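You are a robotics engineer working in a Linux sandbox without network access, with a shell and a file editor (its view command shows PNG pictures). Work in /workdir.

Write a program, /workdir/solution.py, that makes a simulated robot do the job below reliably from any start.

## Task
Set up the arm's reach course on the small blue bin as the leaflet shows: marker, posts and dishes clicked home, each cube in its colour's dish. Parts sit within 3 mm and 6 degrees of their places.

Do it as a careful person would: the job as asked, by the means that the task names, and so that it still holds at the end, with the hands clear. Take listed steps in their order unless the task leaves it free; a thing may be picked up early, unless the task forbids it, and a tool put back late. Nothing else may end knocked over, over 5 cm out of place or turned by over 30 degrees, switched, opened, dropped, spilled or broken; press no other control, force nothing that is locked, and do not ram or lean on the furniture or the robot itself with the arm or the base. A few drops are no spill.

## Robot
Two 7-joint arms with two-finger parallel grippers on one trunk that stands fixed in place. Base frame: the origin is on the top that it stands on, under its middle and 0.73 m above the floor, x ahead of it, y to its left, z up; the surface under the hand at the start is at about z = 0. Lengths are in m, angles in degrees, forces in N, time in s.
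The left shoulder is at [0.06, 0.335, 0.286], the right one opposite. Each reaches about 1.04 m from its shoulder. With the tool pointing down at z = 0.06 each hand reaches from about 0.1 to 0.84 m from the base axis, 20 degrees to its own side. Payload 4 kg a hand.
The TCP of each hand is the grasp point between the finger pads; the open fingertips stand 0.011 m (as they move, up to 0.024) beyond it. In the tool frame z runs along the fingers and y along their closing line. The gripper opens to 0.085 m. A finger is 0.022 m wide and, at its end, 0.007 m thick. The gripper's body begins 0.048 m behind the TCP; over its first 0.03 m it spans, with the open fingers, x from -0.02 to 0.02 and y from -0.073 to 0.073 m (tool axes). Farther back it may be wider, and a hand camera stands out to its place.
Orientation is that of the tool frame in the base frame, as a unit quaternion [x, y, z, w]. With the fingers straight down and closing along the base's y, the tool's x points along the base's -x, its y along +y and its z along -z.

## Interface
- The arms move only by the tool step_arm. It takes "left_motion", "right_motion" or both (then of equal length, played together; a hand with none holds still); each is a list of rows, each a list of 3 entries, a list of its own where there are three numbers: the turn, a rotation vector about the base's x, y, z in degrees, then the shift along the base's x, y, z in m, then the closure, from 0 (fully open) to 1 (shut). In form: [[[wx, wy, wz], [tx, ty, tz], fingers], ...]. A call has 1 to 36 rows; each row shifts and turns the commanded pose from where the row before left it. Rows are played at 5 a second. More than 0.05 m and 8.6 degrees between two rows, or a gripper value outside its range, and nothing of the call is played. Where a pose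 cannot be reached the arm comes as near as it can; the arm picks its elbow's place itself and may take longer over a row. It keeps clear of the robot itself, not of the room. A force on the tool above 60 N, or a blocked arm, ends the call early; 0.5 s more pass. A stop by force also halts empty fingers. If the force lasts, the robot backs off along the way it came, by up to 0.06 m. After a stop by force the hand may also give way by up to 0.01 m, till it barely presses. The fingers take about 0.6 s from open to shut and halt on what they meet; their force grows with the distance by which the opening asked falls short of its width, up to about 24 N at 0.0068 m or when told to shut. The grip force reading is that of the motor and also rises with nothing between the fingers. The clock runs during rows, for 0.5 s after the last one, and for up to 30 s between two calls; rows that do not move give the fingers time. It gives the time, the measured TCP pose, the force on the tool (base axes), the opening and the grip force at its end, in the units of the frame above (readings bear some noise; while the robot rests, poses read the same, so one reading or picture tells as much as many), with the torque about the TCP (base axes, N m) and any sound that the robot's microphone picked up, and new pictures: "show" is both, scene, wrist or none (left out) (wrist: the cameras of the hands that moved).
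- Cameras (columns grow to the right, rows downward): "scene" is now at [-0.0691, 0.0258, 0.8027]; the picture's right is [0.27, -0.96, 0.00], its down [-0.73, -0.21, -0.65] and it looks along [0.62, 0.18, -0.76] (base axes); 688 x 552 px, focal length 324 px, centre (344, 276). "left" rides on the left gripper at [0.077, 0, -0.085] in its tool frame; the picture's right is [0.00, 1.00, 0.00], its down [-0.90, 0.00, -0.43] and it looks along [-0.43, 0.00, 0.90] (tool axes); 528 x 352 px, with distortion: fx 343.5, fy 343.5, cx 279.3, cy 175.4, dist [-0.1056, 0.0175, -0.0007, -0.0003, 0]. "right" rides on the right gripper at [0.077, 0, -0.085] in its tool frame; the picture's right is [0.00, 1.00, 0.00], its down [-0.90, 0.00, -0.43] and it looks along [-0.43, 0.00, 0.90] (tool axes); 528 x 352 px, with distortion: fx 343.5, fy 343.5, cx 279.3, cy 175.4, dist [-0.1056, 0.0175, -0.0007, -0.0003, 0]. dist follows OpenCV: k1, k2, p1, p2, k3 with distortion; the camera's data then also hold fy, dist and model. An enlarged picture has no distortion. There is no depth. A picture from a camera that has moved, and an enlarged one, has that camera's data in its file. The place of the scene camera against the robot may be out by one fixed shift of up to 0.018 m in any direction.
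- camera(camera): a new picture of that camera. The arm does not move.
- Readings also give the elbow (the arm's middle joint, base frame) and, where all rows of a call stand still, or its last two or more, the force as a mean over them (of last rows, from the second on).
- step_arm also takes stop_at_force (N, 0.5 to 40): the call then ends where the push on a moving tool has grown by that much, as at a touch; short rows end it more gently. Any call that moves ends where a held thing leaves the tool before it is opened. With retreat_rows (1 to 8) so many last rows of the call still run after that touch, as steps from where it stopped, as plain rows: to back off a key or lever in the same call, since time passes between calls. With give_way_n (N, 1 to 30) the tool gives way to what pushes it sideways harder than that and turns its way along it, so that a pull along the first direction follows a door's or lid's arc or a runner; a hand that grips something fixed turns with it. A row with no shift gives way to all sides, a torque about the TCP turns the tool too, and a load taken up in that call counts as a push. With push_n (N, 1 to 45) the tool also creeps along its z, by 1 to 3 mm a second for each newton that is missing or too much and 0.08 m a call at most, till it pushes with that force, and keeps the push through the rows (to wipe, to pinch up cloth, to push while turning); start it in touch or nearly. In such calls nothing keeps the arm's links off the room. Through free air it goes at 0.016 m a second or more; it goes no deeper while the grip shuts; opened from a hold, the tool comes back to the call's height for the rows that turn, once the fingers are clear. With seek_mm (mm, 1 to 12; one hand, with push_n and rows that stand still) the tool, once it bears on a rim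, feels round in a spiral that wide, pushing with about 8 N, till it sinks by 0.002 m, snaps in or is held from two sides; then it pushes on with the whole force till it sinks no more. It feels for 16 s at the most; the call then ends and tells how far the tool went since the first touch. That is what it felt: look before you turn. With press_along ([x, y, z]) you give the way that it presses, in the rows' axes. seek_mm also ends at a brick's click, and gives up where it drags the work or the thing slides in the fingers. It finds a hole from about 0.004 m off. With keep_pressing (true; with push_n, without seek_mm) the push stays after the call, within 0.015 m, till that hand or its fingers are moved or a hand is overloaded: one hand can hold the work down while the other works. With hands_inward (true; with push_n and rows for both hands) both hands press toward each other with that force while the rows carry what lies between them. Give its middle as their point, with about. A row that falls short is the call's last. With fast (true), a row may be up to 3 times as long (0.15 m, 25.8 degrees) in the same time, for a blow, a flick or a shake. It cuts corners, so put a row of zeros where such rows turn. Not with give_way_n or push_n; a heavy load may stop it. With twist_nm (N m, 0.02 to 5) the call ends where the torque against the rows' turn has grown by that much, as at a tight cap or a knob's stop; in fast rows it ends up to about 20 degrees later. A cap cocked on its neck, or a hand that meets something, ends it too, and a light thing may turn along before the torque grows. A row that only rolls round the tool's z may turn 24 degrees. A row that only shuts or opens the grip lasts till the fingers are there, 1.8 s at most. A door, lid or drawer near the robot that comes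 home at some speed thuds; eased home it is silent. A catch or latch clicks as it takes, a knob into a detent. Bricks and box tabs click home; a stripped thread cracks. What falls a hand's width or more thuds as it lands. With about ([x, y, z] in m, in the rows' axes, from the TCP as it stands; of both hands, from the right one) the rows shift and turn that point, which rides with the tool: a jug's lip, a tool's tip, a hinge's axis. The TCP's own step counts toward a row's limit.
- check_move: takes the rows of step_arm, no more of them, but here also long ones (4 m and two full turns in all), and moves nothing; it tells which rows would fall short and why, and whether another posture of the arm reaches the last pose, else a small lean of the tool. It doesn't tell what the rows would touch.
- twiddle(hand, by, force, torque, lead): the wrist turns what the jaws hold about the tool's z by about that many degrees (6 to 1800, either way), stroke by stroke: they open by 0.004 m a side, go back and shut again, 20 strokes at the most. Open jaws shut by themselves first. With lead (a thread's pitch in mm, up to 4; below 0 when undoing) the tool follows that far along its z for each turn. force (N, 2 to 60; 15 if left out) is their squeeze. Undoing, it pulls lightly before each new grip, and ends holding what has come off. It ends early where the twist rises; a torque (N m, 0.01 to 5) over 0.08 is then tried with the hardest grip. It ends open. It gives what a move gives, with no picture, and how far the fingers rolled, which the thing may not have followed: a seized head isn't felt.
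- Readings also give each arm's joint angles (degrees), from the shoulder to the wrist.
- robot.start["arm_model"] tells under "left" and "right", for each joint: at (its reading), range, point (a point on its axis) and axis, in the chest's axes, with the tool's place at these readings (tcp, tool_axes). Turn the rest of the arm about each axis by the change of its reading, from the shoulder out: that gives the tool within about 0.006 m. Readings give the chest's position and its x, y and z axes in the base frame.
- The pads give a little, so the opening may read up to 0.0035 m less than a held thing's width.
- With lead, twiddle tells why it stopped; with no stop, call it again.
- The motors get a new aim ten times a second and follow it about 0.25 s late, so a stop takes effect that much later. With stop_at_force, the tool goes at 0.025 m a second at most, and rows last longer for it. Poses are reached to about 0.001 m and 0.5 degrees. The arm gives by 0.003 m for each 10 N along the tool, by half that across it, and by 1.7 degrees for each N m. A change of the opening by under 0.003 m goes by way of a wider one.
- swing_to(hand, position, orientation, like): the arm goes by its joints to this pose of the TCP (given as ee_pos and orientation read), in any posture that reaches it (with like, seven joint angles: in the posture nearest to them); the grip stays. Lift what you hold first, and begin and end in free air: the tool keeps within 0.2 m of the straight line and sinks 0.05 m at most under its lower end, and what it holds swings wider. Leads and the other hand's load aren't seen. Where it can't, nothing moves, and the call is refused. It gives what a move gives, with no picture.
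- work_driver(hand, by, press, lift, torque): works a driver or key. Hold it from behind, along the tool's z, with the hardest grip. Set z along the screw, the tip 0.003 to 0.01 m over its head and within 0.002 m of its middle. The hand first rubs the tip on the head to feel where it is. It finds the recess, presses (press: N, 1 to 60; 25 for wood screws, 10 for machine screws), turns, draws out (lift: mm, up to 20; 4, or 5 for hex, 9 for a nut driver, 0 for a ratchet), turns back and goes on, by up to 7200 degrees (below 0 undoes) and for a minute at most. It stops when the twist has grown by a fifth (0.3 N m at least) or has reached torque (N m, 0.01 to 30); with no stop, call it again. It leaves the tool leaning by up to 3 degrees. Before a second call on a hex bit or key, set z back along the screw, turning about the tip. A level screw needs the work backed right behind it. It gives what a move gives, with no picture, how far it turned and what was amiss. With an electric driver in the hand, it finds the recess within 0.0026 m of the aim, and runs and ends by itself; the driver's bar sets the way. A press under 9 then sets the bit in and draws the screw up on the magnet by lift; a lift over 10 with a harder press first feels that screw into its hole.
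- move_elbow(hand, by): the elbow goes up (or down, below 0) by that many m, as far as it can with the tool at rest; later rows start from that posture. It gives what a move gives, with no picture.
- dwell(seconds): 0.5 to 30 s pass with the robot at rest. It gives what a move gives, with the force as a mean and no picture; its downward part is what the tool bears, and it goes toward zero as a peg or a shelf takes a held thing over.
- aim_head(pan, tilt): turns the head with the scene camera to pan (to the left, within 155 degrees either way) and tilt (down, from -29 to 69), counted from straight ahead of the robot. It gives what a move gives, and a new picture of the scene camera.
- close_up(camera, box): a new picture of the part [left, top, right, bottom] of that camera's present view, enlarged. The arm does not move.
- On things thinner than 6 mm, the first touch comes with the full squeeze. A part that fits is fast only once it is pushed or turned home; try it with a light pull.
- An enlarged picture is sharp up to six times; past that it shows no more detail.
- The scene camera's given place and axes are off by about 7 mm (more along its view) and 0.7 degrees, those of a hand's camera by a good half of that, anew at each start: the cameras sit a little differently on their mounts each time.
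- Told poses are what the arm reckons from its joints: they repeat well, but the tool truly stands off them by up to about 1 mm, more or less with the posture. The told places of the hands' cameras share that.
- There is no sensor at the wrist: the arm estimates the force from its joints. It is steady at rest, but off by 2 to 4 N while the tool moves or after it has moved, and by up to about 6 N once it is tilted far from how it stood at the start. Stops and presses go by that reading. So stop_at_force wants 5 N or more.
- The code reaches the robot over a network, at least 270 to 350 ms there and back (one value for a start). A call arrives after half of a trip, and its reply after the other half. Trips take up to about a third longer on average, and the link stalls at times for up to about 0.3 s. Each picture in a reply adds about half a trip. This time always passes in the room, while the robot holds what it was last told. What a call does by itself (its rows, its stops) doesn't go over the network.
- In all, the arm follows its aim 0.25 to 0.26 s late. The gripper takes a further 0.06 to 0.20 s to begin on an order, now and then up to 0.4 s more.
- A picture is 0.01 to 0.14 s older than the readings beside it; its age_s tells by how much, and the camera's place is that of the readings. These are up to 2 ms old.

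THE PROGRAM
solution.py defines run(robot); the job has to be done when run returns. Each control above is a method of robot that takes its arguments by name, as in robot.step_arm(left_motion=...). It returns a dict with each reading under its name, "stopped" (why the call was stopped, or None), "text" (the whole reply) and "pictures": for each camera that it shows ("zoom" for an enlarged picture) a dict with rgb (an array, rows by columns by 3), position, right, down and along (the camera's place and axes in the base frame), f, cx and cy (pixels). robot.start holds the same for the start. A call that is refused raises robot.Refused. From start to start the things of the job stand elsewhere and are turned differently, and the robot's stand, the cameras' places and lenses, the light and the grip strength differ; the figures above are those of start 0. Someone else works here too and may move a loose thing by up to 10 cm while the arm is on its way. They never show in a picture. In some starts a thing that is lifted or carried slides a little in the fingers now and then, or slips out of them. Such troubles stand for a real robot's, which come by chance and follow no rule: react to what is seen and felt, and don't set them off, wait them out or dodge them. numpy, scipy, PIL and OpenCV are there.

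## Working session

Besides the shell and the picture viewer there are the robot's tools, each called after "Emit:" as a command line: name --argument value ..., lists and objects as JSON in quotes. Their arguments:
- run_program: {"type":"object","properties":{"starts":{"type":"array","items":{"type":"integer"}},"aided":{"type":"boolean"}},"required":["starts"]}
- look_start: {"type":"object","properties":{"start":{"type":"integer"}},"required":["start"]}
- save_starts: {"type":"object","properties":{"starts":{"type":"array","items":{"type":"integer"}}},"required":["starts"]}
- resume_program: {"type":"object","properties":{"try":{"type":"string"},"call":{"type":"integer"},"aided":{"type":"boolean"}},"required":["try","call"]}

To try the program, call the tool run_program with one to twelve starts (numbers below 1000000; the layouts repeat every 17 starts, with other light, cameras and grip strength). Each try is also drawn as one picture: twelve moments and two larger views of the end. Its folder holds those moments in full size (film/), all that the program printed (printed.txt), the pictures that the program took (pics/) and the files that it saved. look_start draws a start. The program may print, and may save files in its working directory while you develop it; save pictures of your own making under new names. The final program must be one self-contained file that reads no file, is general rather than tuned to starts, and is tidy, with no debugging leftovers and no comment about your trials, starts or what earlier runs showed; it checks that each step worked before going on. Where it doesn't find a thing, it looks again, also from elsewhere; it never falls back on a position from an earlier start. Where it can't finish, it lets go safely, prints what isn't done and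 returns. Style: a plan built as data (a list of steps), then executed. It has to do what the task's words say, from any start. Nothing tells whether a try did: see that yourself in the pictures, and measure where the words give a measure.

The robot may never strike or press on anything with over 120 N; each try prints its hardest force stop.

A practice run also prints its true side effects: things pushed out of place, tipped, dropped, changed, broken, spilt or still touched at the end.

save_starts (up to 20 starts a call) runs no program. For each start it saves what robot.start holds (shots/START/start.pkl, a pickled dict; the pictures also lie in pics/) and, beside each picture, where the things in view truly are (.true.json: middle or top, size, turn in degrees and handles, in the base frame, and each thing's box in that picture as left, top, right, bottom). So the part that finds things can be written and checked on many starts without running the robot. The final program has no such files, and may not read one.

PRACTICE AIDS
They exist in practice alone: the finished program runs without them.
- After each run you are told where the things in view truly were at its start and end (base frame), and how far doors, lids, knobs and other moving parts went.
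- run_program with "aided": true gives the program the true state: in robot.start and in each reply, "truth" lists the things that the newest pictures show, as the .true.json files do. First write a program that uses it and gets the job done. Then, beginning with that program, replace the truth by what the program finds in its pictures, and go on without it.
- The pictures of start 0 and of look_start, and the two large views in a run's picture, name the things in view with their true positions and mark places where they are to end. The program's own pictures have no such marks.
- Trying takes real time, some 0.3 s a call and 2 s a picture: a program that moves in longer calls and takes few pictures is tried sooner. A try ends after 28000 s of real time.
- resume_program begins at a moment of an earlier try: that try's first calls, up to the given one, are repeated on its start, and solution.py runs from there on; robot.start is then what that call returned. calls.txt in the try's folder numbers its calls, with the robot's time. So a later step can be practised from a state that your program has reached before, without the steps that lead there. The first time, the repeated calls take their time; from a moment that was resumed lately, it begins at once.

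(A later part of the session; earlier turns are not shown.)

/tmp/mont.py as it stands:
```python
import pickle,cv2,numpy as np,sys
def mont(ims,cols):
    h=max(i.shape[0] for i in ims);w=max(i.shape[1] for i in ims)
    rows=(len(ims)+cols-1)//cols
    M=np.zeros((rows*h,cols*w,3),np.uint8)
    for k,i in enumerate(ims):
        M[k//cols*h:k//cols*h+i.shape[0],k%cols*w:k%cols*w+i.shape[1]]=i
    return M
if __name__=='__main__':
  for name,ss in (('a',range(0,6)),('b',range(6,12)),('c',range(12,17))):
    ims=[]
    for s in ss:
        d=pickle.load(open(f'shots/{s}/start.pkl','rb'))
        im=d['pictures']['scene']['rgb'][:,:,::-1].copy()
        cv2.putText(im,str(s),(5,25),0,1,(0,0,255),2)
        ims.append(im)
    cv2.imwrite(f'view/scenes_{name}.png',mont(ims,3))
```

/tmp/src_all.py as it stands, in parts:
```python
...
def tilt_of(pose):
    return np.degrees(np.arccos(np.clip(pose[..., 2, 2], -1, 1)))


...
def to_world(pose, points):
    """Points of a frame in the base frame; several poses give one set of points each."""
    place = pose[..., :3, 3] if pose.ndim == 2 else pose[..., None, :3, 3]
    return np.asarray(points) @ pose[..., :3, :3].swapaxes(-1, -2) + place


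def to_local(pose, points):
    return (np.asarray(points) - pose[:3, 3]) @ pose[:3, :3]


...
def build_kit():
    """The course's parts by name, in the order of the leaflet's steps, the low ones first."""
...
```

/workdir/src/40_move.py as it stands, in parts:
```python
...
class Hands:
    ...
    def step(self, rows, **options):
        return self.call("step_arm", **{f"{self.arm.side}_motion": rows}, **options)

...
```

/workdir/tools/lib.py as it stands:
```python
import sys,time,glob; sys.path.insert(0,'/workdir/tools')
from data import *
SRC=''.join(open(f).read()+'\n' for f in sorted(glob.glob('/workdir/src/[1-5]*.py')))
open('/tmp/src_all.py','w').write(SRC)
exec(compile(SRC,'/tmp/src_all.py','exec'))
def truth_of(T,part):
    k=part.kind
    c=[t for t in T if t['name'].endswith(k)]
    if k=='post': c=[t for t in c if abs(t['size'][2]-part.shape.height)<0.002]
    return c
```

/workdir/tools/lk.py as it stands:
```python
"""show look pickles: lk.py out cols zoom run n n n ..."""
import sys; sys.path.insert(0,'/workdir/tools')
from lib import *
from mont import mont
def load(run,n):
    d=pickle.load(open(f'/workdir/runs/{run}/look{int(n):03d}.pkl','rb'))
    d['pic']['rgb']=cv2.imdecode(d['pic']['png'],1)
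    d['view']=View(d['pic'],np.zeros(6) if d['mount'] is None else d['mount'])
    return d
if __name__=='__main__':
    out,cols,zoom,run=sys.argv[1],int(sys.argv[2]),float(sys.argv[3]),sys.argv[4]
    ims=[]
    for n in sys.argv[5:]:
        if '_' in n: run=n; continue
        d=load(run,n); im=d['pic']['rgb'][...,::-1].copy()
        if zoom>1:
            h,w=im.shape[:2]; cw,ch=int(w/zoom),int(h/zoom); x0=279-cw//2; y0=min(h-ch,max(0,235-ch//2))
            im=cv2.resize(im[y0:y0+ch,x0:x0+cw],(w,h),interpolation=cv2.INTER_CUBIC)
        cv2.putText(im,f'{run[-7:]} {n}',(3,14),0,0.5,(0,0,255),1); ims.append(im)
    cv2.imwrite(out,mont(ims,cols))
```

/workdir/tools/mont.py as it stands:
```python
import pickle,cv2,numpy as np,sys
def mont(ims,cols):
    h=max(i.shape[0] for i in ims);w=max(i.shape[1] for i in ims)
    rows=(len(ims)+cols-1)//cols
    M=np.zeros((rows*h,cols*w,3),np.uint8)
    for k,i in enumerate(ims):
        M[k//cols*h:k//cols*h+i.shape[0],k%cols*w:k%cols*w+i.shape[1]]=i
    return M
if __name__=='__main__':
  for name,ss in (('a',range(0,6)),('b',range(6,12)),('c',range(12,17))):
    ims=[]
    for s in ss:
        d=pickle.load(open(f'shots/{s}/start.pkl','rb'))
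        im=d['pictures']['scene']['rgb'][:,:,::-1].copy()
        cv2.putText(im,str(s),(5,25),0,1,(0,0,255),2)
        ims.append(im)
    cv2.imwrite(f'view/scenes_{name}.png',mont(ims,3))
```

View /workdir/view/a.png

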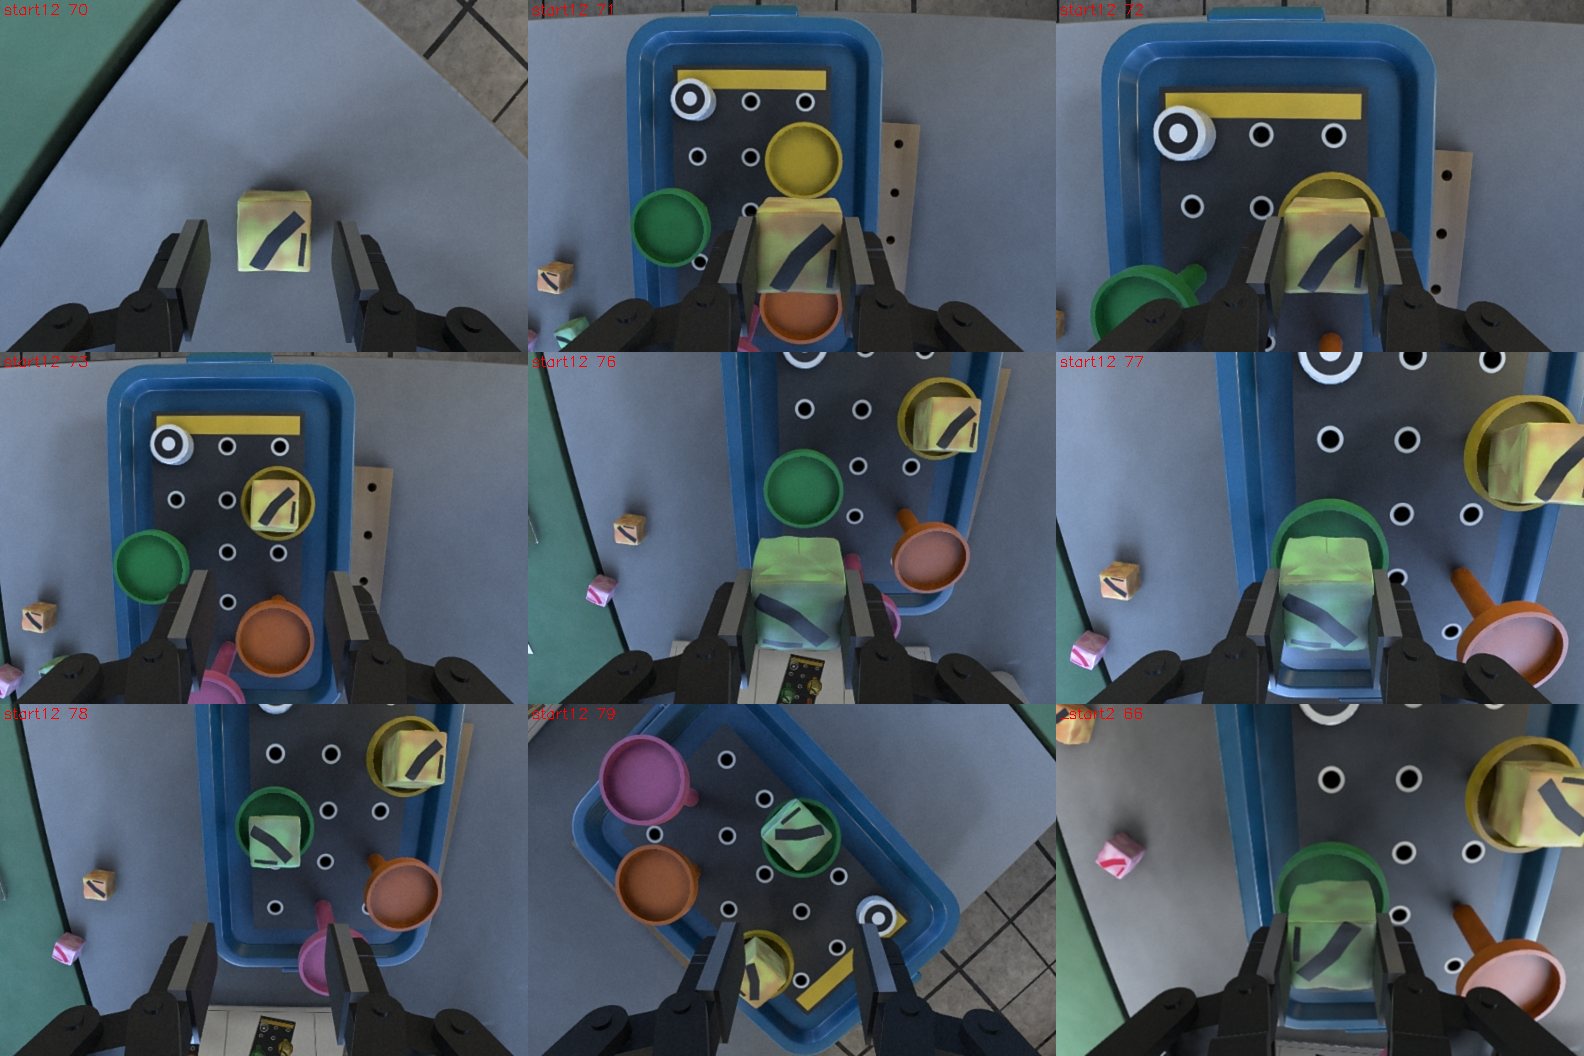

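```bash
cd /workdir && cat > tools/t_hand.py <<'EOF'
import sys; sys.path.insert(0,'/workdir/tools')
from lk import *
kit=build_kit()
for run in sys.argv[1:]:
    print(run); last=None
    for f in sorted(glob.glob(f'/workdir/runs/{run}/look*.pkl')):
        n=int(f[-7:-4]); d=pickle.load(open(f,'rb'))
        if not d['held']: last=None; continue
        p=kit[d['held']]; g=d['grip']; m=to_world(d['tool']@g,[0,0,p.shape.height/2])
        c=truth_of(d['truth'],p)
        if not c: continue
        t=min(c,key=lambda t:np.linalg.norm(m-t['centre']))
        if last is None: nominal=g; 
        last=d['held']
        tt=to_local(d['tool'],t['centre']); nn=to_world(nominal,[0,0,p.shape.height/2])
        print(n,d['held'].ljust(12),'lean%4.0f'%np.degrees(np.arctan2(nominal[0,2],-nominal[2,2])),'tooltilt%3.0f'%(180-tilt_of(d['tool'])),'truth-nominal',((tt-nn)*1000).round(1),'tilt',t['tilt'],'nomtilt%.1f'%tilt_of(d['tool']@nominal), 'w%.4f'%d['opening'])
EOF
python3 tools/t_hand.py 009_start0 009_start2 009_start6 009_start12 | head -130; python3 - <<'EOF'
import pickle
d=pickle.load(open('/workdir/runs/009_start12/look073.pkl','rb'))
for t in d['truth']: print({k:v for k,v in t.items() if k!='box'})
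EOF
```

```text
009_start0
20 start marker lean   0 tooltilt  0 truth-nominal [ 0.  -0.1  0. ] tilt 2 nomtilt0.3 w0.0316
21 start marker lean   0 tooltilt  1 truth-nominal [ 0.1  0.  -0.6] tilt 3 nomtilt1.8 w0.0316
25 yellow post  lean -30 tooltilt 30 truth-nominal [-1.3 -0.1  2.1] tilt 0 nomtilt0.2 w0.0149
29 yellow post  lean   0 tooltilt  0 truth-nominal [-1.6  0.2  0.4] tilt 0 nomtilt0.3 w0.0149
30 yellow post  lean   0 tooltilt 24 truth-nominal [-0.3  0.1  0.1] tilt 24 nomtilt23.7 w0.0149
31 yellow post  lean   0 tooltilt 25 truth-nominal [-0.9 -0.5 -0.2] tilt 25 nomtilt25.2 w0.0149
32 yellow post  lean   0 tooltilt 24 truth-nominal [-1.5  0.3  0.2] tilt 24 nomtilt23.9 w0.0149
39 yellow post  lean  20 tooltilt 20 truth-nominal [ 0.   0.1 -7.5] tilt 16 nomtilt0.2 w0.0149
40 yellow post  lean  20 tooltilt 25 truth-nominal [ 0.4  0.1 -7.4] tilt 22 nomtilt5.7 w0.0149
009_start2
11 start marker lean   0 tooltilt  0 truth-nominal [-0.7 -0.1 -0.8] tilt 0 nomtilt0.1 w0.0316
12 start marker lean   0 tooltilt  0 truth-nominal [-0.6 -0.2 -0.9] tilt 0 nomtilt0.1 w0.0316
16 yellow post  lean   0 tooltilt  0 truth-nominal [ 1.   0.3 -0.3] tilt 0 nomtilt0.2 w0.0148
17 yellow post  lean   0 tooltilt  2 truth-nominal [ 0.3  0.1 -0.8] tilt 2 nomtilt1.6 w0.0148
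21 green post   lean -10 tooltilt 10 truth-nominal [-0.4 -0.1 -1.1] tilt 0 nomtilt0.2 w0.0148
22 green post   lean -10 tooltilt  8 truth-nominal [-0.2 -0.  -1. ] tilt 3 nomtilt2.5 w0.0148
26 orange post  lean -20 tooltilt 20 truth-nominal [ 0.8 -0.2 -0.2] tilt 0 nomtilt0.3 w0.0148
27 orange post  lean -20 tooltilt 17 truth-nominal [ 0.6 -0.5 -0.9] tilt 3 nomtilt2.7 w0.0148
31 pink post    lean   0 tooltilt  0 truth-nominal [-0.3  0.  -0.3] tilt 0 nomtilt0.2 w0.0148
32 pink post    lean   0 tooltilt  0 truth-nominal [ 0.3 -0.  -0.1] tilt 0 nomtilt0.2 w0.0148
36 yellow dish  lean -10 tooltilt 10 truth-nominal [ 1.1 -0.   0. ] tilt 0 nomtilt0.2 w0.0532
37 yellow dish  lean -10 tooltilt  9 truth-nominal [ 0.7  0.1 -0.4] tilt 1 nomtilt0.9 w0.0532
41 green dish   lean  20 tooltilt 20 truth-nominal [ 0.9 -0.3  0.1] tilt 0 nomtilt0.3 w0.0528
42 green dish   lean  20 tooltilt 21 truth-nominal [ 0.5 -0.3  0.6] tilt 2 nomtilt1.6 w0.0528
46 orange dish  lean   0 tooltilt  0 truth-nominal [ 0.9 -0.2 -0.1] tilt 0 nomtilt0.2 w0.0528
47 orange dish  lean   0 tooltilt  1 truth-nominal [ 0.  -0.1 -0.2] tilt 1 nomtilt1.3 w0.0528
51 pink dish    lean  10 tooltilt 10 truth-nominal [ 0.4 -0.   0.6] tilt 0 nomtilt0.2 w0.0528
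52 pink dish    lean  10 tooltilt 11 truth-nominal [ 0.6 -0.1  0.2] tilt 2 nomtilt1.4 w0.0528
60 yellow cube  lean  30 tooltilt 30 truth-nominal [ 1.1 -0.4  0.8] tilt 0 nomtilt0.2 w0.0312
61 yellow cube  lean  30 tooltilt 31 truth-nominal [0.8 0.4 0.1] tilt 1 nomtilt0.9 w0.0312
65 green cube   lean  -0 tooltilt  0 truth-nominal [ 1.3  0.  -0. ] tilt 0 nomtilt0.1 w0.0312
66 green cube   lean  -0 tooltilt  0 truth-nominal [ 1.5 -0.3 -0.2] tilt 0 nomtilt0.1 w0.0312
70 orange cube  lean  20 tooltilt 20 truth-nominal [ 1.3 -0.2  0.4] tilt 0 nomtilt0.1 w0.0308
71 orange cube  lean  20 tooltilt 19 truth-nominal [ 1.2 -0.3  1. ] tilt 1 nomtilt1.2 w0.0308
75 pink cube    lean  10 tooltilt 10 truth-nominal [1.8 0.1 0.9] tilt 0 nomtilt0.0 w0.0308
76 pink cube    lean  10 tooltilt  9 truth-nominal [ 2.2 -0.2 -0.3] tilt 1 nomtilt1.4 w0.0308
009_start6
19 start marker lean   0 tooltilt  0 truth-nominal [ 1.1 -0.5 -0.4] tilt 1 nomtilt0.1 w0.0321
20 start marker lean   0 tooltilt  1 truth-nominal [-0.2 -0.5  0.4] tilt 1 nomtilt0.9 w0.0321
24 yellow post  lean -30 tooltilt 31 truth-nominal [-0.6  0.4  0.1] tilt 1 nomtilt0.1 w0.0148
25 yellow post  lean -30 tooltilt 27 truth-nominal [-0.6  0.2 -0.5] tilt 4 nomtilt4.2 w0.0148
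29 green post   lean  -0 tooltilt  0 truth-nominal [-1.4  0.1 -0.1] tilt 0 nomtilt0.1 w0.0148
30 green post   lean  -0 tooltilt  1 truth-nominal [-1.4  0.5 -0.5] tilt 2 nomtilt1.4 w0.0148
35 orange post  lean  10 tooltilt 10 truth-nominal [-1.3  0.3 -0.4] tilt 0 nomtilt0.2 w0.0148
36 orange post  lean  10 tooltilt 10 truth-nominal [-1.4  0.1 -0.3] tilt 1 nomtilt0.7 w0.0148
009_start12
20 start marker lean  -0 tooltilt  0 truth-nominal [ 0.7  0.6 -1.1] tilt 1 nomtilt0.2 w0.0316
21 start marker lean  -0 tooltilt  2 truth-nominal [ 0.2  0.5 -0.2] tilt 2 nomtilt1.2 w0.0316
25 yellow post  lean -20 tooltilt 20 truth-nominal [ 0.4 -0.2  0.8] tilt 0 nomtilt0.1 w0.0149
26 yellow post  lean -20 tooltilt 18 truth-nominal [ 0.6  0.1 -0.6] tilt 2 nomtilt2.5 w0.0149
35 green post   lean  20 tooltilt 20 truth-nominal [ 0.4 -0.5 -0.6] tilt 0 nomtilt0.3 w0.0149
36 green post   lean  20 tooltilt 20 truth-nominal [ 0.9 -0.4  0.2] tilt 0 nomtilt0.2 w0.0149
40 orange post  lean  20 tooltilt 20 truth-nominal [-0.9  1.5 -0.3] tilt 0 nomtilt0.2 w0.0149
41 orange post  lean  20 tooltilt 20 truth-nominal [-0.3  0.5 -0.5] tilt 0 nomtilt0.2 w0.0149
45 pink post    lean  10 tooltilt 10 truth-nominal [-0.8 -0.2 -0.1] tilt 1 nomtilt0.0 w0.0149
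46 pink post    lean  10 tooltilt 10 truth-nominal [-0.9 -0.  -0.7] tilt 1 nomtilt1.0 w0.0149
51 yellow dish  lean   0 tooltilt  0 truth-nominal [-0.1  1.  -0.8] tilt 2 nomtilt0.2 w0.0524
52 yellow dish  lean   0 tooltilt  2 truth-nominal [-1.1 -0.1 -1.3] tilt 1 nomtilt1.7 w0.0524
56 green dish   lean  10 tooltilt 10 truth-nominal [ 0.2 -0.   0. ] tilt 0 nomtilt0.1 w0.0524
57 green dish   lean  10 tooltilt 11 truth-nominal [ 0.  -0.1  0.2] tilt 1 nomtilt1.0 w0.0524
61 orange dish  lean   0 tooltilt  0 truth-nominal [-0.6 -0.5  0.3] tilt 0 nomtilt0.1 w0.0529
62 orange dish  lean   0 tooltilt  1 truth-nominal [-0.8  0.4  0.2] tilt 1 nomtilt0.7 w0.0529
66 pink dish    lean -10 tooltilt 10 truth-nominal [ 0.2 -0.2 -0.2] tilt 0 nomtilt0.1 w0.0532
67 pink dish    lean -10 tooltilt 10 truth-nominal [-0.2  0.1  0.1] tilt 1 nomtilt0.7 w0.0532
71 yellow cube  lean  20 tooltilt 20 truth-nominal [-0.9 -0.4  3.5] tilt 0 nomtilt0.2 w0.0308
72 yellow cube  lean  20 tooltilt 21 truth-nominal [1.  0.2 2.7] tilt 1 nomtilt0.5 w0.0308
76 green cube   lean   0 tooltilt  0 truth-nominal [ 1.5  0.3 -0.7] tilt 0 nomtilt0.3 w0.0308
77 green cube   lean   0 tooltilt  4 truth-nominal [ 1.6  0.3 -0.2] tilt 4 nomtilt4.3 w0.0308
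82 orange cube  lean   0 tooltilt  0 truth-nominal [-0.3  0.4 -0.1] tilt 0 nomtilt0.1 w0.0313
83 orange cube  lean   0 tooltilt 18 truth-nominal [0.5 0.1 0.1] tilt 18 nomtilt18.1 w0.0313
84 orange cube  lean   0 tooltilt  1 truth-nominal [ 0.1  0.5 -0.5] tilt 0 nomtilt0.3 w0.0313
85 orange cube  lean   0 tooltilt  3 truth-nominal [-0.1  0.4 -0.5] tilt 3 nomtilt2.8 w0.0313
89 pink cube    lean  -0 tooltilt  0 truth-nominal [ 0.4 -0.3  0.5] tilt 0 nomtilt0.3 w0.0313
90 pink cube    lean  -0 tooltilt  1 truth-nominal [ 0.1  0.3 -0.7] tilt 1 nomtilt0.8 w0.0313
91 pink cube    lean  -0 tooltilt 18 truth-nominal [-0.   0.3  0.7] tilt 18 nomtilt18.3 w0.0313
92 pink cube    lean  -0 tooltilt  1 truth-nominal [ 0.5 -0.4  0.1] tilt 1 nomtilt0.6 w0.0313
93 pink cube    lean  -0 tooltilt 19 truth-nominal [-0.3 -0.2 -0. ] tilt 19 nomtilt18.7 w0.0313
94 pink cube    lean  -0 tooltilt  1 truth-nominal [-0.2 -0.1  0.4] tilt 1 nomtilt0.5 w0.0308
95 pink cube    lean  -0 tooltilt 19 truth-nominal [ 0.3  0.2 -0.5] tilt 18 nomtilt18.6 w0.0308
98 pink cube    lean   0 tooltilt  0 truth-nominal [ 2.4 -0.   2.8] tilt 0 nomtilt0.1 w0.0308
99 pink cube    lean   0 tooltilt  0 truth-nominal [1.6 0.3 2.2] tilt 0 nomtilt0.1 w0.0308
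100 pink cube    lean   0 tooltilt 18 truth-nominal [2.1 0.3 2.5] tilt 18 nomtilt17.9 w0.0308
101 pink cube    lean   0 tooltilt  0 truth-nominal [ 2.3 -0.8  1.9] tilt 0 nomtilt0.2 w0.0308
102 pink cube    lean   0 tooltilt 19 truth-nominal [2.1 0.4 2. ] tilt 18 nomtilt18.2 w0.0308
103 pink cube    lean   0 tooltilt  1 truth-nominal [1.7 0.4 2.5] tilt 0 nomtilt0.2 w0.0308
104 pink cube    lean   0 tooltilt 18 truth-nominal [ 2.1 -0.2  2.8] tilt 18 nomtilt18.0 w0.0308
107 pink cube    lean   0 tooltilt  0 truth-nominal [ 1.5 -0.9  0.9] tilt 1 nomtilt0.1 w0.0308
108 pink cube    lean   0 tooltilt  1 truth-nominal [1.8 0.2 1.1] tilt 1 nomtilt1.0 w0.0308
109 pink cube    lean   0 tooltilt 18 truth-nominal [1.9 0.1 1.8] tilt 17 nomtilt18.0 w0.0308
110 pink cube    lean   0 tooltilt  2 truth-nominal [ 1.6 -0.1  0.8] tilt 0 nomtilt1.2 w0.0308
111 pink cube    lean   0 tooltilt  2 truth-nominal [ 1.4 -0.2  0.8] tilt 1 nomtilt1.2 w0.0308
112 pink cube    lean   0 tooltilt 18 truth-nominal [ 1.9 -0.2  0.9] tilt 17 nomtilt18.0 w0.0308
113 pink cube    lean   0 tooltilt  1 truth-nominal [1.2 0.  1. ] tilt 1 nomtilt1.0 w0.0308
114 pink cube    lean   0 tooltilt  2 truth-nominal [1.7 0.3 0.7] tilt 1 nomtilt1.2 w0.0308
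115 pink cube    lean   0 tooltilt 18 truth-nominal [ 1.9 -0.3  1.1] tilt 17 nomtilt18.1 w0.0308
118 pink cube    lean   0 tooltilt  0 truth-nominal [ 0.3 -0.7  3. ] tilt 1 nomtilt0.1 w0.0313
119 pink cube    lean   0 tooltilt 19 truth-nominal [ 0.1 -0.2  3.2] tilt 19 nomtilt18.5 w0.0313
120 pink cube    lean   0 tooltilt  0 truth-nominal [0.3 0.2 2.5] tilt 1 nomtilt0.4 w0.0313
121 pink cube    lean   0 tooltilt  1 truth-nominal [-0.4 -0.1  2.5] tilt 0 nomtilt0.7 w0.0313
122 pink cube    lean   0 tooltilt 18 truth-nominal [ 0.5 -0.2  2.7] tilt 19 nomtilt18.2 w0.0313
123 pink cube    lean   0 tooltilt  1 truth-nominal [-1.4 -0.   6.6] tilt 1 nomtilt1.1 w0.0308
124 pink cube    lean   0 tooltilt 18 truth-nominal [-0.7  0.3  6.9] tilt 18 nomtilt18.3 w0.0308
127 pink cube    lean  -0 tooltilt  0 truth-nominal [ 1.3 -0.2  0.1] tilt 0 nomtilt0.2 w0.0313
128 pink cube    lean  -0 tooltilt 18 truth-nominal [ 1.2 -0.6 -0. ] tilt 18 nomtilt18.5 w0.0313
129 pink cube    lean  -0 tooltilt  1 truth-nominal [ 1.7 -0.3 -0.4] tilt 0 nomtilt0.1 w0.0313
130 pink cube    lean  -0 tooltilt 18 truth-nominal [ 1.1 -0.2 -0.6] tilt 18 nomtilt18.5 w0.0313
131 pink cube    lean  -0 tooltilt  0 truth-nominal [ 1.2  0.4 -0.4] tilt 0 nomtilt0.1 w0.0313
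132 pink cube    lean  -0 tooltilt 19 truth-nominal [ 1.4 -0.   0.3] tilt 18 nomtilt18.6 w0.0313
{'name': 'target cube', 'centre': [0.589, 0.155, 0.198], 'size': [0.031, 0.031, 0.031], 'yaw': 134.0, 'tilt': 13, 'foot_top_z': [0.179, 0.216]}
{'name': 'target cube', 'centre': [0.636, 0.541, 0.016], 'size': [0.031, 0.031, 0.031], 'yaw': 66.0, 'tilt': 0, 'foot_top_z': [0.0, 0.031]}
{'name': 'target cube', 'centre': [0.703, 0.497, 0.016], 'size': [0.031, 0.031, 0.031], 'yaw': -143.0, 'tilt': 0, 'foot_top_z': [0.0, 0.031]}
{'name': 'target cube', 'centre': [0.682, 0.618, 0.016], 'size': [0.031, 0.031, 0.031], 'yaw': 16.0, 'tilt': 0, 'foot_top_z': [0.0, 0.031]}
{'name': 'start marker', 'centre': [0.685, 0.183, 0.136], 'size': [0.032, 0.032, 0.03], 'yaw': 171.0, 'tilt': 0, 'foot_top_z': [0.121, 0.151]}
{'name': 'target post', 'centre': [0.589, 0.153, 0.146], 'size': [0.015, 0.015, 0.05], 'yaw': -163.0, 'tilt': 1, 'foot_top_z': [0.121, 0.171]}
{'name': 'target dish', 'centre': [0.589, 0.153, 0.173], 'size': [0.053, 0.053, 0.024], 'yaw': -145.0, 'tilt': 1, 'foot_top_z': [0.161, 0.185]}
{'name': 'target post', 'centre': [0.621, 0.249, 0.153], 'size': [0.015, 0.015, 0.064], 'yaw': 42.0, 'tilt': 1, 'foot_top_z': [0.121, 0.185]}
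{'name': 'target dish', 'centre': [0.621, 0.249, 0.187], 'size': [0.053, 0.053, 0.024], 'yaw': -59.0, 'tilt': 1, 'foot_top_z': [0.175, 0.199]}
{'name': 'target post', 'centre': [0.525, 0.218, 0.16], 'size': [0.015, 0.015, 0.078], 'yaw': 27.0, 'tilt': 1, 'foot_top_z': [0.121, 0.199]}
{'name': 'target dish', 'centre': [0.526, 0.218, 0.201], 'size': [0.053, 0.053, 0.024], 'yaw': -121.0, 'tilt': 0, 'foot_top_z': [0.189, 0.213]}
{'name': 'target post', 'centre': [0.525, 0.283, 0.167], 'size': [0.015, 0.015, 0.092], 'yaw': 57.0, 'tilt': 1, 'foot_top_z': [0.121, 0.213]}
{'name': 'target dish', 'centre': [0.526, 0.283, 0.215], 'size': [0.053, 0.053, 0.024], 'yaw': -130.0, 'tilt': 0, 'foot_top_z': [0.203, 0.227]}
{'name': 'peg plate', 'centre': [0.591, 0.215, 0.125], 'size': [0.132, 0.238, 0.016], 'yaw': 44.0, 'tilt': 0, 'foot_top_z': [0.117, 0.133]}
{'name': 'small bin lid', 'centre': [0.589, 0.217, 0.119], 'size': [0.221, 0.351, 0.018], 'yaw': 44.0, 'tilt': 0, 'foot_top_z': [0.11, 0.128]}
{'name': 'small bin', 'centre': [0.589, 0.217, 0.063], 'size': [0.214, 0.348, 0.126], 'yaw': 44.0, 'tilt': 0, 'foot_top_z': [0.0, 0.126]}
```

```bash
cd /workdir && for r in 009_start0 009_start2 009_start6 009_start12; do echo $r; grep -E "push_n|== put|sits|pressed" runs/$r/log.txt | grep -v cube | sed -e 's/stopped in row . (left hand): //' -e 's/it sank and bears again, or is held from two sides; the comm/SANK/' -e 's/step_arm //' | cut -c1-170 | grep -v "== put" | head -42; done
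```

```text
009_start0
 161.7    #58 {'push_n': 20} SANK heard snap ['[-0.0006, 0.0001, -0.0053]'] F [-1.4, 1.5, 1.8] w 0.0316
 161.7    pressed True vs goal [-0.4, -0.0, -0.9]
 165.8    sits start marker True [0.89, 0.84] [0.0, -0.4, 0.6] at[0.687, 0.196, 0.136] err[-0.3, -1.1, 0.4] tilt0.6/1
 257.9    #98 {'push_n': 20} None heard None ['[-0.004, -0.0074, -0.0029]'] F [6.1, 0.8, 9.1] w 0.0149
 257.9    pressed False vs goal [-2.1, -8.7, 3.7]
 289.1    #105 {'push_n': 24} None heard None ['[-0.0073, -0.0077, -0.0044]'] F [5.3, -2.0, 6.8] w 0.0149
 289.1    pressed False vs goal [-5.0, -7.1, 2.6]
 293.3    sits yellow post False [0.66, 0.69] [2.3, -0.0, 5.3] at[0.597, 0.149, 0.146] err[-2.4, 0.2, -9.7] tilt5.3/11
 304.3    sits yellow post False [0.83, 0.81] [1.5, -0.1, 5.5] at[0.595, 0.149, 0.147] err[-4.1, 0.1, -9.2] tilt5.5/11
 367.5    #132 {'push_n': 20} None heard None ['[-0.0089, -0.0049, -0.0031]'] F [4.3, -4.9, 8.7] w 0.0149
 367.5    pressed False vs goal [-7.1, -5.4, -1.6]
 372.0    sits yellow post False [0.63, 0.69] [4.3, 4.3, 5.1] at[0.588, 0.146, 0.151] err[-1.0, 0.2, -5.1] tilt5.1/8
 383.0    sits yellow post False [0.63, 0.96] [3.6, 6.4, 7.6] at[0.588, 0.146, 0.153] err[-0.7, -0.3, -2.5] tilt7.6/8
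 407.5    #146 {'push_n': 28} SANK heard None ['[0.001, -0.0017, -0.0061]'] F [1.4, 2.0, 0.0] w 0.0149
 407.5    pressed False vs goal [-5.8, -0.0, -3.9]
 411.2    sits yellow post False [0.81, 0.62] [0.6, -0.3, 5.6] at[0.591, 0.143, 0.146] err[-0.1, -0.9, -1.5] tilt5.6/4
 420.2    sits yellow post False [0.93, 0.94] [1.2, 0.3, 4.5] at[0.59, 0.143, 0.147] err[-0.8, -1.1, -0.5] tilt4.5/4
 445.2    #161 {'push_n': 28} SANK heard snap ['[0.0008, -0.0008, -0.0018]'] F [-0.1, 2.8, 1.5] w 0.0149
 445.2    pressed True vs goal [-2.4, -0.6, -4.6]
 449.0    sits yellow post True [0.91, 0.63] [0.4, -0.4, 0.6] at[0.591, 0.141, 0.146] err[0.3, -0.9, 0.4] tilt0.6/2
009_start2
 122.8    #41 {'push_n': 20} SANK heard snap ['[-0.0004, 0.0001, -0.0105]'] F [0.6, 0.5, 1.1] w 0.0316
 122.8    pressed True vs goal [-0.4, -0.3, -0.5]
 126.4    sits start marker True [0.87, 0.86] [0.1, -0.5, 0.8] at[0.687, 0.197, 0.137] err[-0.1, 0.6, 0.9] tilt0.8/0
 156.7    #58 {'push_n': 20} SANK heard snap ['[0.0, -0.001, -0.0111]'] F [0.7, 0.7, 0.6] w 0.0148
 156.7    pressed True vs goal [-0.5, -1.7, -0.8]
 160.8    sits yellow post True [0.9, 0.66] [0.1, -0.3, 0.7] at[0.591, 0.164, 0.146] err[-0.3, 0.3, 0.3] tilt0.7/0
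 198.8    #76 {'push_n': 20} SANK heard snap ['[-0.0003, 0.0038, -0.0117]'] F [-0.8, 0.8, 1.9] w 0.0148
 198.8    pressed True vs goal [0.0, 3.4, -3.4]
 203.1    sits green post True [0.95, 0.94] [0.4, 0.1, 0.5] at[0.622, 0.261, 0.155] err[-0.2, -0.5, 1.5] tilt0.5/2
 236.7    #94 {'push_n': 20} SANK heard snap ['[0.0016, 0.0015, -0.0114]'] F [-1.5, 0.8, 0.4] w 0.0148
 236.7    pressed True vs goal [0.8, 2.2, -1.7]
 240.4    sits orange post True [0.95, 0.95] [0.8, 0.8, 2.9] at[0.526, 0.229, 0.161] err[-1.0, -1.2, 1.3] tilt2.9/3
 274.2    #113 {'push_n': 20} SANK heard snap ['[-0.0012, -0.0031, -0.0117]'] F [1.4, 0.1, 1.5] w 0.0148
 274.2    pressed True vs goal [-0.9, -4.3, -1.0]
 278.0    sits pink post True [0.96, 0.74] [2.6, 0.1, 3.2] at[0.524, 0.291, 0.167] err[-0.1, 0.6, 0.4] tilt3.2/3
 317.5    #132 {'push_n': 20} SANK heard snap ['[-0.0003, -0.0003, -0.0089]'] F [-1.1, 0.1, 1.6] w 0.0532
 317.5    pressed True vs goal [-0.8, -0.7, -5.4]
 321.8    sits yellow dish True [0.96, 0.96] [0.2, -1.1, 0.3] at[0.591, 0.163, 0.174] err[-0.4, 1.1, 1.1] tilt0.3/0
 355.5    #151 {'push_n': 20} SANK heard snap ['[0.0007, -0.0002, -0.0059]'] F [-1.4, 1.2, 0.5] w 0.0528
 355.5    pressed True vs goal [1.8, -0.4, -2.5]
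 359.3    sits green dish True [0.99, 0.99] [1.6, -0.8, 0.3] at[0.623, 0.259, 0.189] err[-0.1, 1.0, 2.3] tilt0.3/2
 390.2    #168 {'push_n': 20} SANK heard snap ['[0.0007, -0.001, -0.006]'] F [0.3, 0.7, 1.9] w 0.0528
 390.2    pressed True vs goal [1.4, -1.1, -3.7]
 394.0    sits orange dish True [0.92, 0.94] [2.2, -1.3, 3.1] at[0.528, 0.228, 0.203] err[-0.7, 0.6, 1.8] tilt3.1/2
 432.8    #187 {'push_n': 20} SANK heard snap ['[0.0029, 0.0008, -0.0059]'] F [-2.3, -0.3, 1.0] w 0.0528
 432.8    pressed True vs goal [3.9, 1.3, -2.2]
 436.3    sits pink dish False [0.96, 0.96] [4.0, -0.2, 2.6] at[0.527, 0.289, 0.217] err[0.1, -0.1, 2.5] tilt2.6/2
 451.2    sits pink dish False [0.95, 0.95] [3.6, -0.7, 0.6] at[0.526, 0.289, 0.217] err[-0.5, -0.2, 2.4] tilt0.6/2
 482.5    #202 {'push_n': 28} None heard None ['[-0.0012, -0.0008, -0.0002]'] F [1.0, 1.2, 8.5] w 0.0524
 482.5    pressed True vs goal [1.9, 1.4, -1.9]
 486.6    sits pink dish True [0.97, 0.96] [1.8, -0.4, 0.5] at[0.524, 0.289, 0.217] err[-0.7, 1.0, 2.4] tilt0.5/2
 627.8    sits start marker True [0.96, 0.96] [0.3, 0.2, 0.5] at[0.687, 0.194, 0.137] err[-0.4, -0.3, 0.9] tilt0.5/0
009_start6
 152.9    #54 {'push_n': 20} SANK heard snap ['[0.0005, -0.0002, -0.0105]'] F [-0.6, 1.2, 2.1] w 0.0316
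 152.9    pressed True vs goal [-0.6, -0.1, -2.2]
 156.7    sits start marker True [0.82, 0.79] [0.2, -0.4, 0.9] at[0.687, 0.196, 0.136] err[0.2, -1.1, 0.2] tilt0.9/0
 193.4    #73 {'push_n': 20} SANK heard snap ['[0.0005, 0.0001, -0.0114]'] F [1.6, 0.2, -0.1] w 0.0148
 193.4    pressed True vs goal [0.9, -0.1, -0.4]
 196.8    sits yellow post True [0.91, 0.8] [0.4, 0.3, 2.6] at[0.59, 0.163, 0.146] err[-1.7, -0.8, 0.1] tilt2.6/4
 227.3    #91 {'push_n': 20} SANK heard snap ['[0.0, -0.0004, -0.0107]'] F [0.3, -0.8, -0.9] w 0.0148
 227.3    pressed True vs goal [-0.6, 0.4, -0.6]
 231.0    sits green post True [0.95, 0.95] [0.1, -0.4, 0.5] at[0.621, 0.259, 0.153] err[-1.1, -1.2, -0.3] tilt0.5/0
 268.8    #111 {'push_n': 20} SANK heard snap ['[0.0004, 0.0004, -0.008]'] F [0.5, 1.9, 0.7] w 0.0148
 268.8    pressed True vs goal [0.2, 0.5, -2.6]
 272.4    sits orange post True [0.95, 0.96] [0.4, 0.3, 0.4] at[0.525, 0.227, 0.161] err[-1.2, -0.6, 0.9] tilt0.4/1
009_start12
 172.3    #59 {'push_n': 20} SANK heard snap ['[-0.0003, 0.0003, -0.0108]'] F [-1.9, 1.9, 1.0] w 0.0316
 172.3    pressed True vs goal [-1.1, -0.5, -1.5]
 176.0    sits start marker True [0.85, 0.82] [0.1, -0.5, 1.2] at[0.687, 0.197, 0.136] err[0.3, 0.4, 0.1] tilt1.2/0
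 219.3    #78 {'push_n': 20} SANK heard None ['[-0.0035, -0.0007, -0.0065]'] F [-1.4, 0.5, 0.4] w 0.0149
 219.3    pressed False vs goal [-2.4, -1.3, -2.9]
 222.8    sits yellow post False [0.72, 0.94] [3.6, 3.9, 5.7] at[0.589, 0.159, 0.151] err[-0.4, 1.9, -2.4] tilt5.7/7
 234.9    sits yellow post False [0.92, 0.92] [2.2, 0.9, 8.0] at[0.588, 0.157, 0.147] err[-0.5, 0.1, -5.6] tilt8.0/7
 253.0    #92 {'push_n': 28} SANK heard snap ['[0.0007, -0.0021, -0.0057]'] F [-1.1, 1.1, 1.0] w 0.0149
 253.0    pressed True vs goal [-0.2, -3.2, -2.3]
 257.2    sits yellow post True [0.94, 0.98] [1.5, -0.4, 4.0] at[0.589, 0.156, 0.146] err[-0.3, 0.6, -0.7] tilt4.0/4
 292.5    #112 {'push_n': 20} SANK heard snap ['[-0.0001, -0.0005, -0.0081]'] F [0.1, 0.5, 1.0] w 0.0149
 292.5    pressed True vs goal [0.1, 0.7, -2.8]
 296.4    sits green post True [0.93, 0.94] [0.5, 0.5, 0.4] at[0.62, 0.251, 0.154] err[-0.7, 1.0, 0.8] tilt0.4/0
 327.8    #130 {'push_n': 20} SANK heard snap ['[0.0002, -0.0006, -0.0079]'] F [-0.1, 1.3, 2.0] w 0.0149
 327.8    pressed True vs goal [0.4, 0.2, -2.2]
 331.2    sits orange post True [0.96, 0.96] [0.7, 0.4, 1.3] at[0.525, 0.22, 0.161] err[-0.3, 1.0, 1.2] tilt1.3/1
 362.0    #148 {'push_n': 20} SANK heard snap ['[0.0001, -0.0006, -0.0075]'] F [-0.9, 1.6, 1.8] w 0.0149
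 362.0    pressed True vs goal [0.8, 1.4, -2.0]
 365.5    sits pink post True [0.95, 0.94] [1.0, 0.2, 0.9] at[0.525, 0.285, 0.168] err[-0.3, 1.6, 0.8] tilt0.9/1
 400.1    #168 {'push_n': 20} SANK heard snap ['[-0.0002, -0.0021, -0.0053]'] F [-0.8, -0.1, 0.5] w 0.0524
 400.1    pressed True vs goal [-0.1, -3.6, -1.9]
 404.3    sits yellow dish True [0.97, 0.97] [2.1, -0.6, 1.0] at[0.589, 0.154, 0.174] err[0.3, 0.8, 1.4] tilt1.0/1
 434.2    #185 {'push_n': 20} SANK heard snap ['[-0.0004, -0.0007, -0.0052]'] F [-2.2, 1.3, 1.2] w 0.0524
 434.2    pressed True vs goal [0.1, -1.0, -2.8]
 437.9    sits green dish True [1.0, 1.0] [0.7, -1.1, 1.6] at[0.621, 0.249, 0.189] err[0.1, 0.1, 1.8] tilt1.6/1
 467.5    #202 {'push_n': 20} SANK heard snap ['[-0.0001, -0.0005, -0.0051]'] F [-1.8, 1.8, 1.0] w 0.0529
 467.5    pressed True vs goal [-0.3, -0.8, -2.3]
 471.6    sits orange dish True [0.97, 0.97] [0.6, -1.4, 0.8] at[0.526, 0.219, 0.203] err[-0.2, 1.2, 1.7] tilt0.8/0
 503.8    #220 {'push_n': 20} SANK heard snap ['[0.0001, -0.0005, -0.0052]'] F [-1.9, 0.6, 2.1] w 0.0532
 503.8    pressed True vs goal [0.8, -1.5, -2.5]
 507.4    sits pink dish True [0.95, 0.96] [1.0, -1.3, 0.4] at[0.526, 0.284, 0.216] err[0.2, 1.4, 1.5] tilt0.4/0
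```

```bash
cd /workdir && for r in 004_start0 004_start13 004_start6 005_start14 006_start14 007_start0; do echo $r; grep -n -i -E "push_n" runs/$r/calls.txt | cut -c1-330 | head -12; done; grep -i -B3 -A12 "snap" runs/007_start0/printed.txt | cut -c1-250 | head -70
```

```text
004_start0
004_start13
004_start6
005_start14
006_start14
007_start0
left go [0.5937 0.1647 0.199 ] -> [0.5941, 0.1646, 0.1987] F [0.7, 0.8, 1.2] w 0.0149 t 59.0 [17.1, 38.6, 0.0, 71.2, 0.2, 70.1, -16.9]
left go [0.5937 0.1647 0.182 ] -> [0.593, 0.1649, 0.1824] F [0.7, 1.7, 2.2] w 0.0149 t 60.8 [17.1, 39.7, 0.0, 72.3, 0.0, 68.4, -17.3]
  seat z 0.169
  press 20 4 [0.5928, 0.1629, 0.1708] [0.7, 1.5, 2.7] 64.9 0.0149 stopped in row 8 (left hand): it sank and bears again, or is held from two sides; the commanded pose is now the measured one ["left joints allow a turn about the tool's z of: [230.0, -
  rest [0.5928, 0.1629, 0.1708] [0.4, 1.4, 2.3]
grip 0.55 0.0389 0.1 [0.4, 0.2, 2.1] 67.8
left go [0.5928 0.1629 0.2208] -> [0.5928, 0.1628, 0.2201] F [0.3, 1.8, 0.4] w 0.0389 t 69.1 [17.1, 38.0, -0.1, 68.3, -0.1, 74.2, -17.2]
  truth [('start marker', [0.689, 0.192, 0.146], 11, [0.127, 0.165]), ('target post', [0.592, 0.163, 0.146], 2, [0.121, 0.171])]
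== green
left go [0.5928 0.1628 0.3   ] -> [0.5925, 0.1632, 0.3009] F [1.0, 0.5, -0.3] w 0.0389 t 71.0 [17.2, 35.8, 0.0, 57.3, -0.2, 87.3, -17.2]
left swing [0.453 0.102 0.27 ] -> [0.4529, 0.1016, 0.2698] t 73.9 want [30. 22.  0. 86.  0. 72. 20.] got [29.1, 21.7, -1.4, 86.4, 0.7, 71.9, 19.6] None
left go [0.453 0.102 0.114] -> [0.4529, 0.1022, 0.1146] F [1.6, 1.9, 0.9] w 0.0389 t 75.6 [28.8, 32.6, -1.8, 100.9, 1.4, 46.5, 18.9]
left go [0.453 0.102 0.064] -> [0.4529, 0.1026, 0.0638] F [0.9, 1.7, 1.0] w 0.0389 t 77.6 [28.8, 37.8, -1.7, 103.5, 1.8, 38.7, 18.6]
grip 1.0 0.0149 24.0 [1.1, 1.3, -0.4] 79.1
left go [0.453 0.102 0.3  ] -> [0.4527, 0.1019, 0.299] F [0.4, 1.7, 0.2] w 0.0149 t 81.2 [28.9, 20.6, -1.3, 82.5, 0.2, 76.9, 20.0]
left swing [0.6228 0.2608 0.3   ] -> [0.6228, 0.2608, 0.3003] t 83.6 want [ 7. 37.  0. 55.  0. 88. -7.] got [6.8, 37.0, -0.2, 55.3, 0.1, 87.8, -7.0] None
left go [0.6228 0.2608 0.209 ] -> [0.6227, 0.2605, 0.2092] F [0.9, 0.4, 0.7] w 0.0149 t 85.1 [6.7, 39.3, -0.3, 67.9, 0.2, 72.8, -7.0]
left go [0.6228 0.2608 0.192 ] -> [0.6231, 0.2609, 0.1916] F [1.0, 1.4, 1.0] w 0.0149 t 87.0 [6.7, 40.3, -0.3, 69.4, 0.2, 70.4, -7.0]
  seat z 0.179
  press 20 4 [0.6202, 0.2594, 0.1794] [0.4, 1.4, 1.3] 93.5 0.0149 stopped in row 8 (left hand): it sank and bears again, or is held from two sides; the commanded pose is now the measured one ["left joints allow a turn about the tool's z of: [210.0, -
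  rest [0.6202, 0.2594, 0.1794] [0.5, 1.1, 1.1]
grip 0.55 0.0389 0.0 [0.7, 1.2, 0.9] 96.2
left go [0.6202 0.2595 0.2293] -> [0.6201, 0.2597, 0.2285] F [-0.9, 1.5, 0.2] w 0.0389 t 97.5 [6.8, 37.6, -0.4, 67.4, 0.1, 74.3, -7.0]
  truth [('start marker', [0.689, 0.192, 0.146], 11, [0.127, 0.165]), ('target post', [0.592, 0.163, 0.146], 1, [0.121, 0.171]), ('target post', [0.622, 0.259, 0.153], 0, [0.121, 0.185])]
== dish
left go [0.6201 0.2597 0.3   ] -> [0.6201, 0.2601, 0.3007] F [1.1, 0.8, -0.9] w 0.0389 t 99.3 [6.8, 35.8, -0.2, 57.3, 0.0, 86.1, -6.9]
left swing [0.696 0.479 0.27 ] -> [0.6956, 0.479, 0.27] t 101.9 want [-13.  55.   0.  26.   0.  99.  13.] got [-13.1, 54.6, 1.0, 26.3, -0.8, 99.2, 13.7] None
left go [0.696 0.479 0.084] -> [0.6962, 0.4793, 0.084] F [0.7, 1.1, 0.2] w 0.0767 t 103.9 [-13.0, 58.5, 0.8, 52.4, -0.6, 68.9, 13.3]
left go [0.696 0.479 0.034] -> [0.6961, 0.4784, 0.0338] F [1.1, 2.3, 1.0] w 0.0767 t 106.0 [-12.9, 62.0, 0.7, 54.5, -0.6, 63.5, 13.7]
grip 1.0 0.0 15.3 [1.1, 2.3, 1.3] 107.7
left go [0.696 0.479 0.3  ] -> [0.6968, 0.4793, 0.3004] F [0.5, 0.5, 0.3] w 0.0 t 109.9 [-13.3, 58.1, 1.1, 13.0, -1.4, 109.0, 13.4]
left swing [0.5917 0.1647 0.3   ] -> [0.591, 0.1639, 0.301] t 113.0 want [ 17.  35.   0.  58.   0.  86. -17.] got [17.3, 35.2, 0.0, 58.3, 0.1, 86.5, -17.4] None
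```

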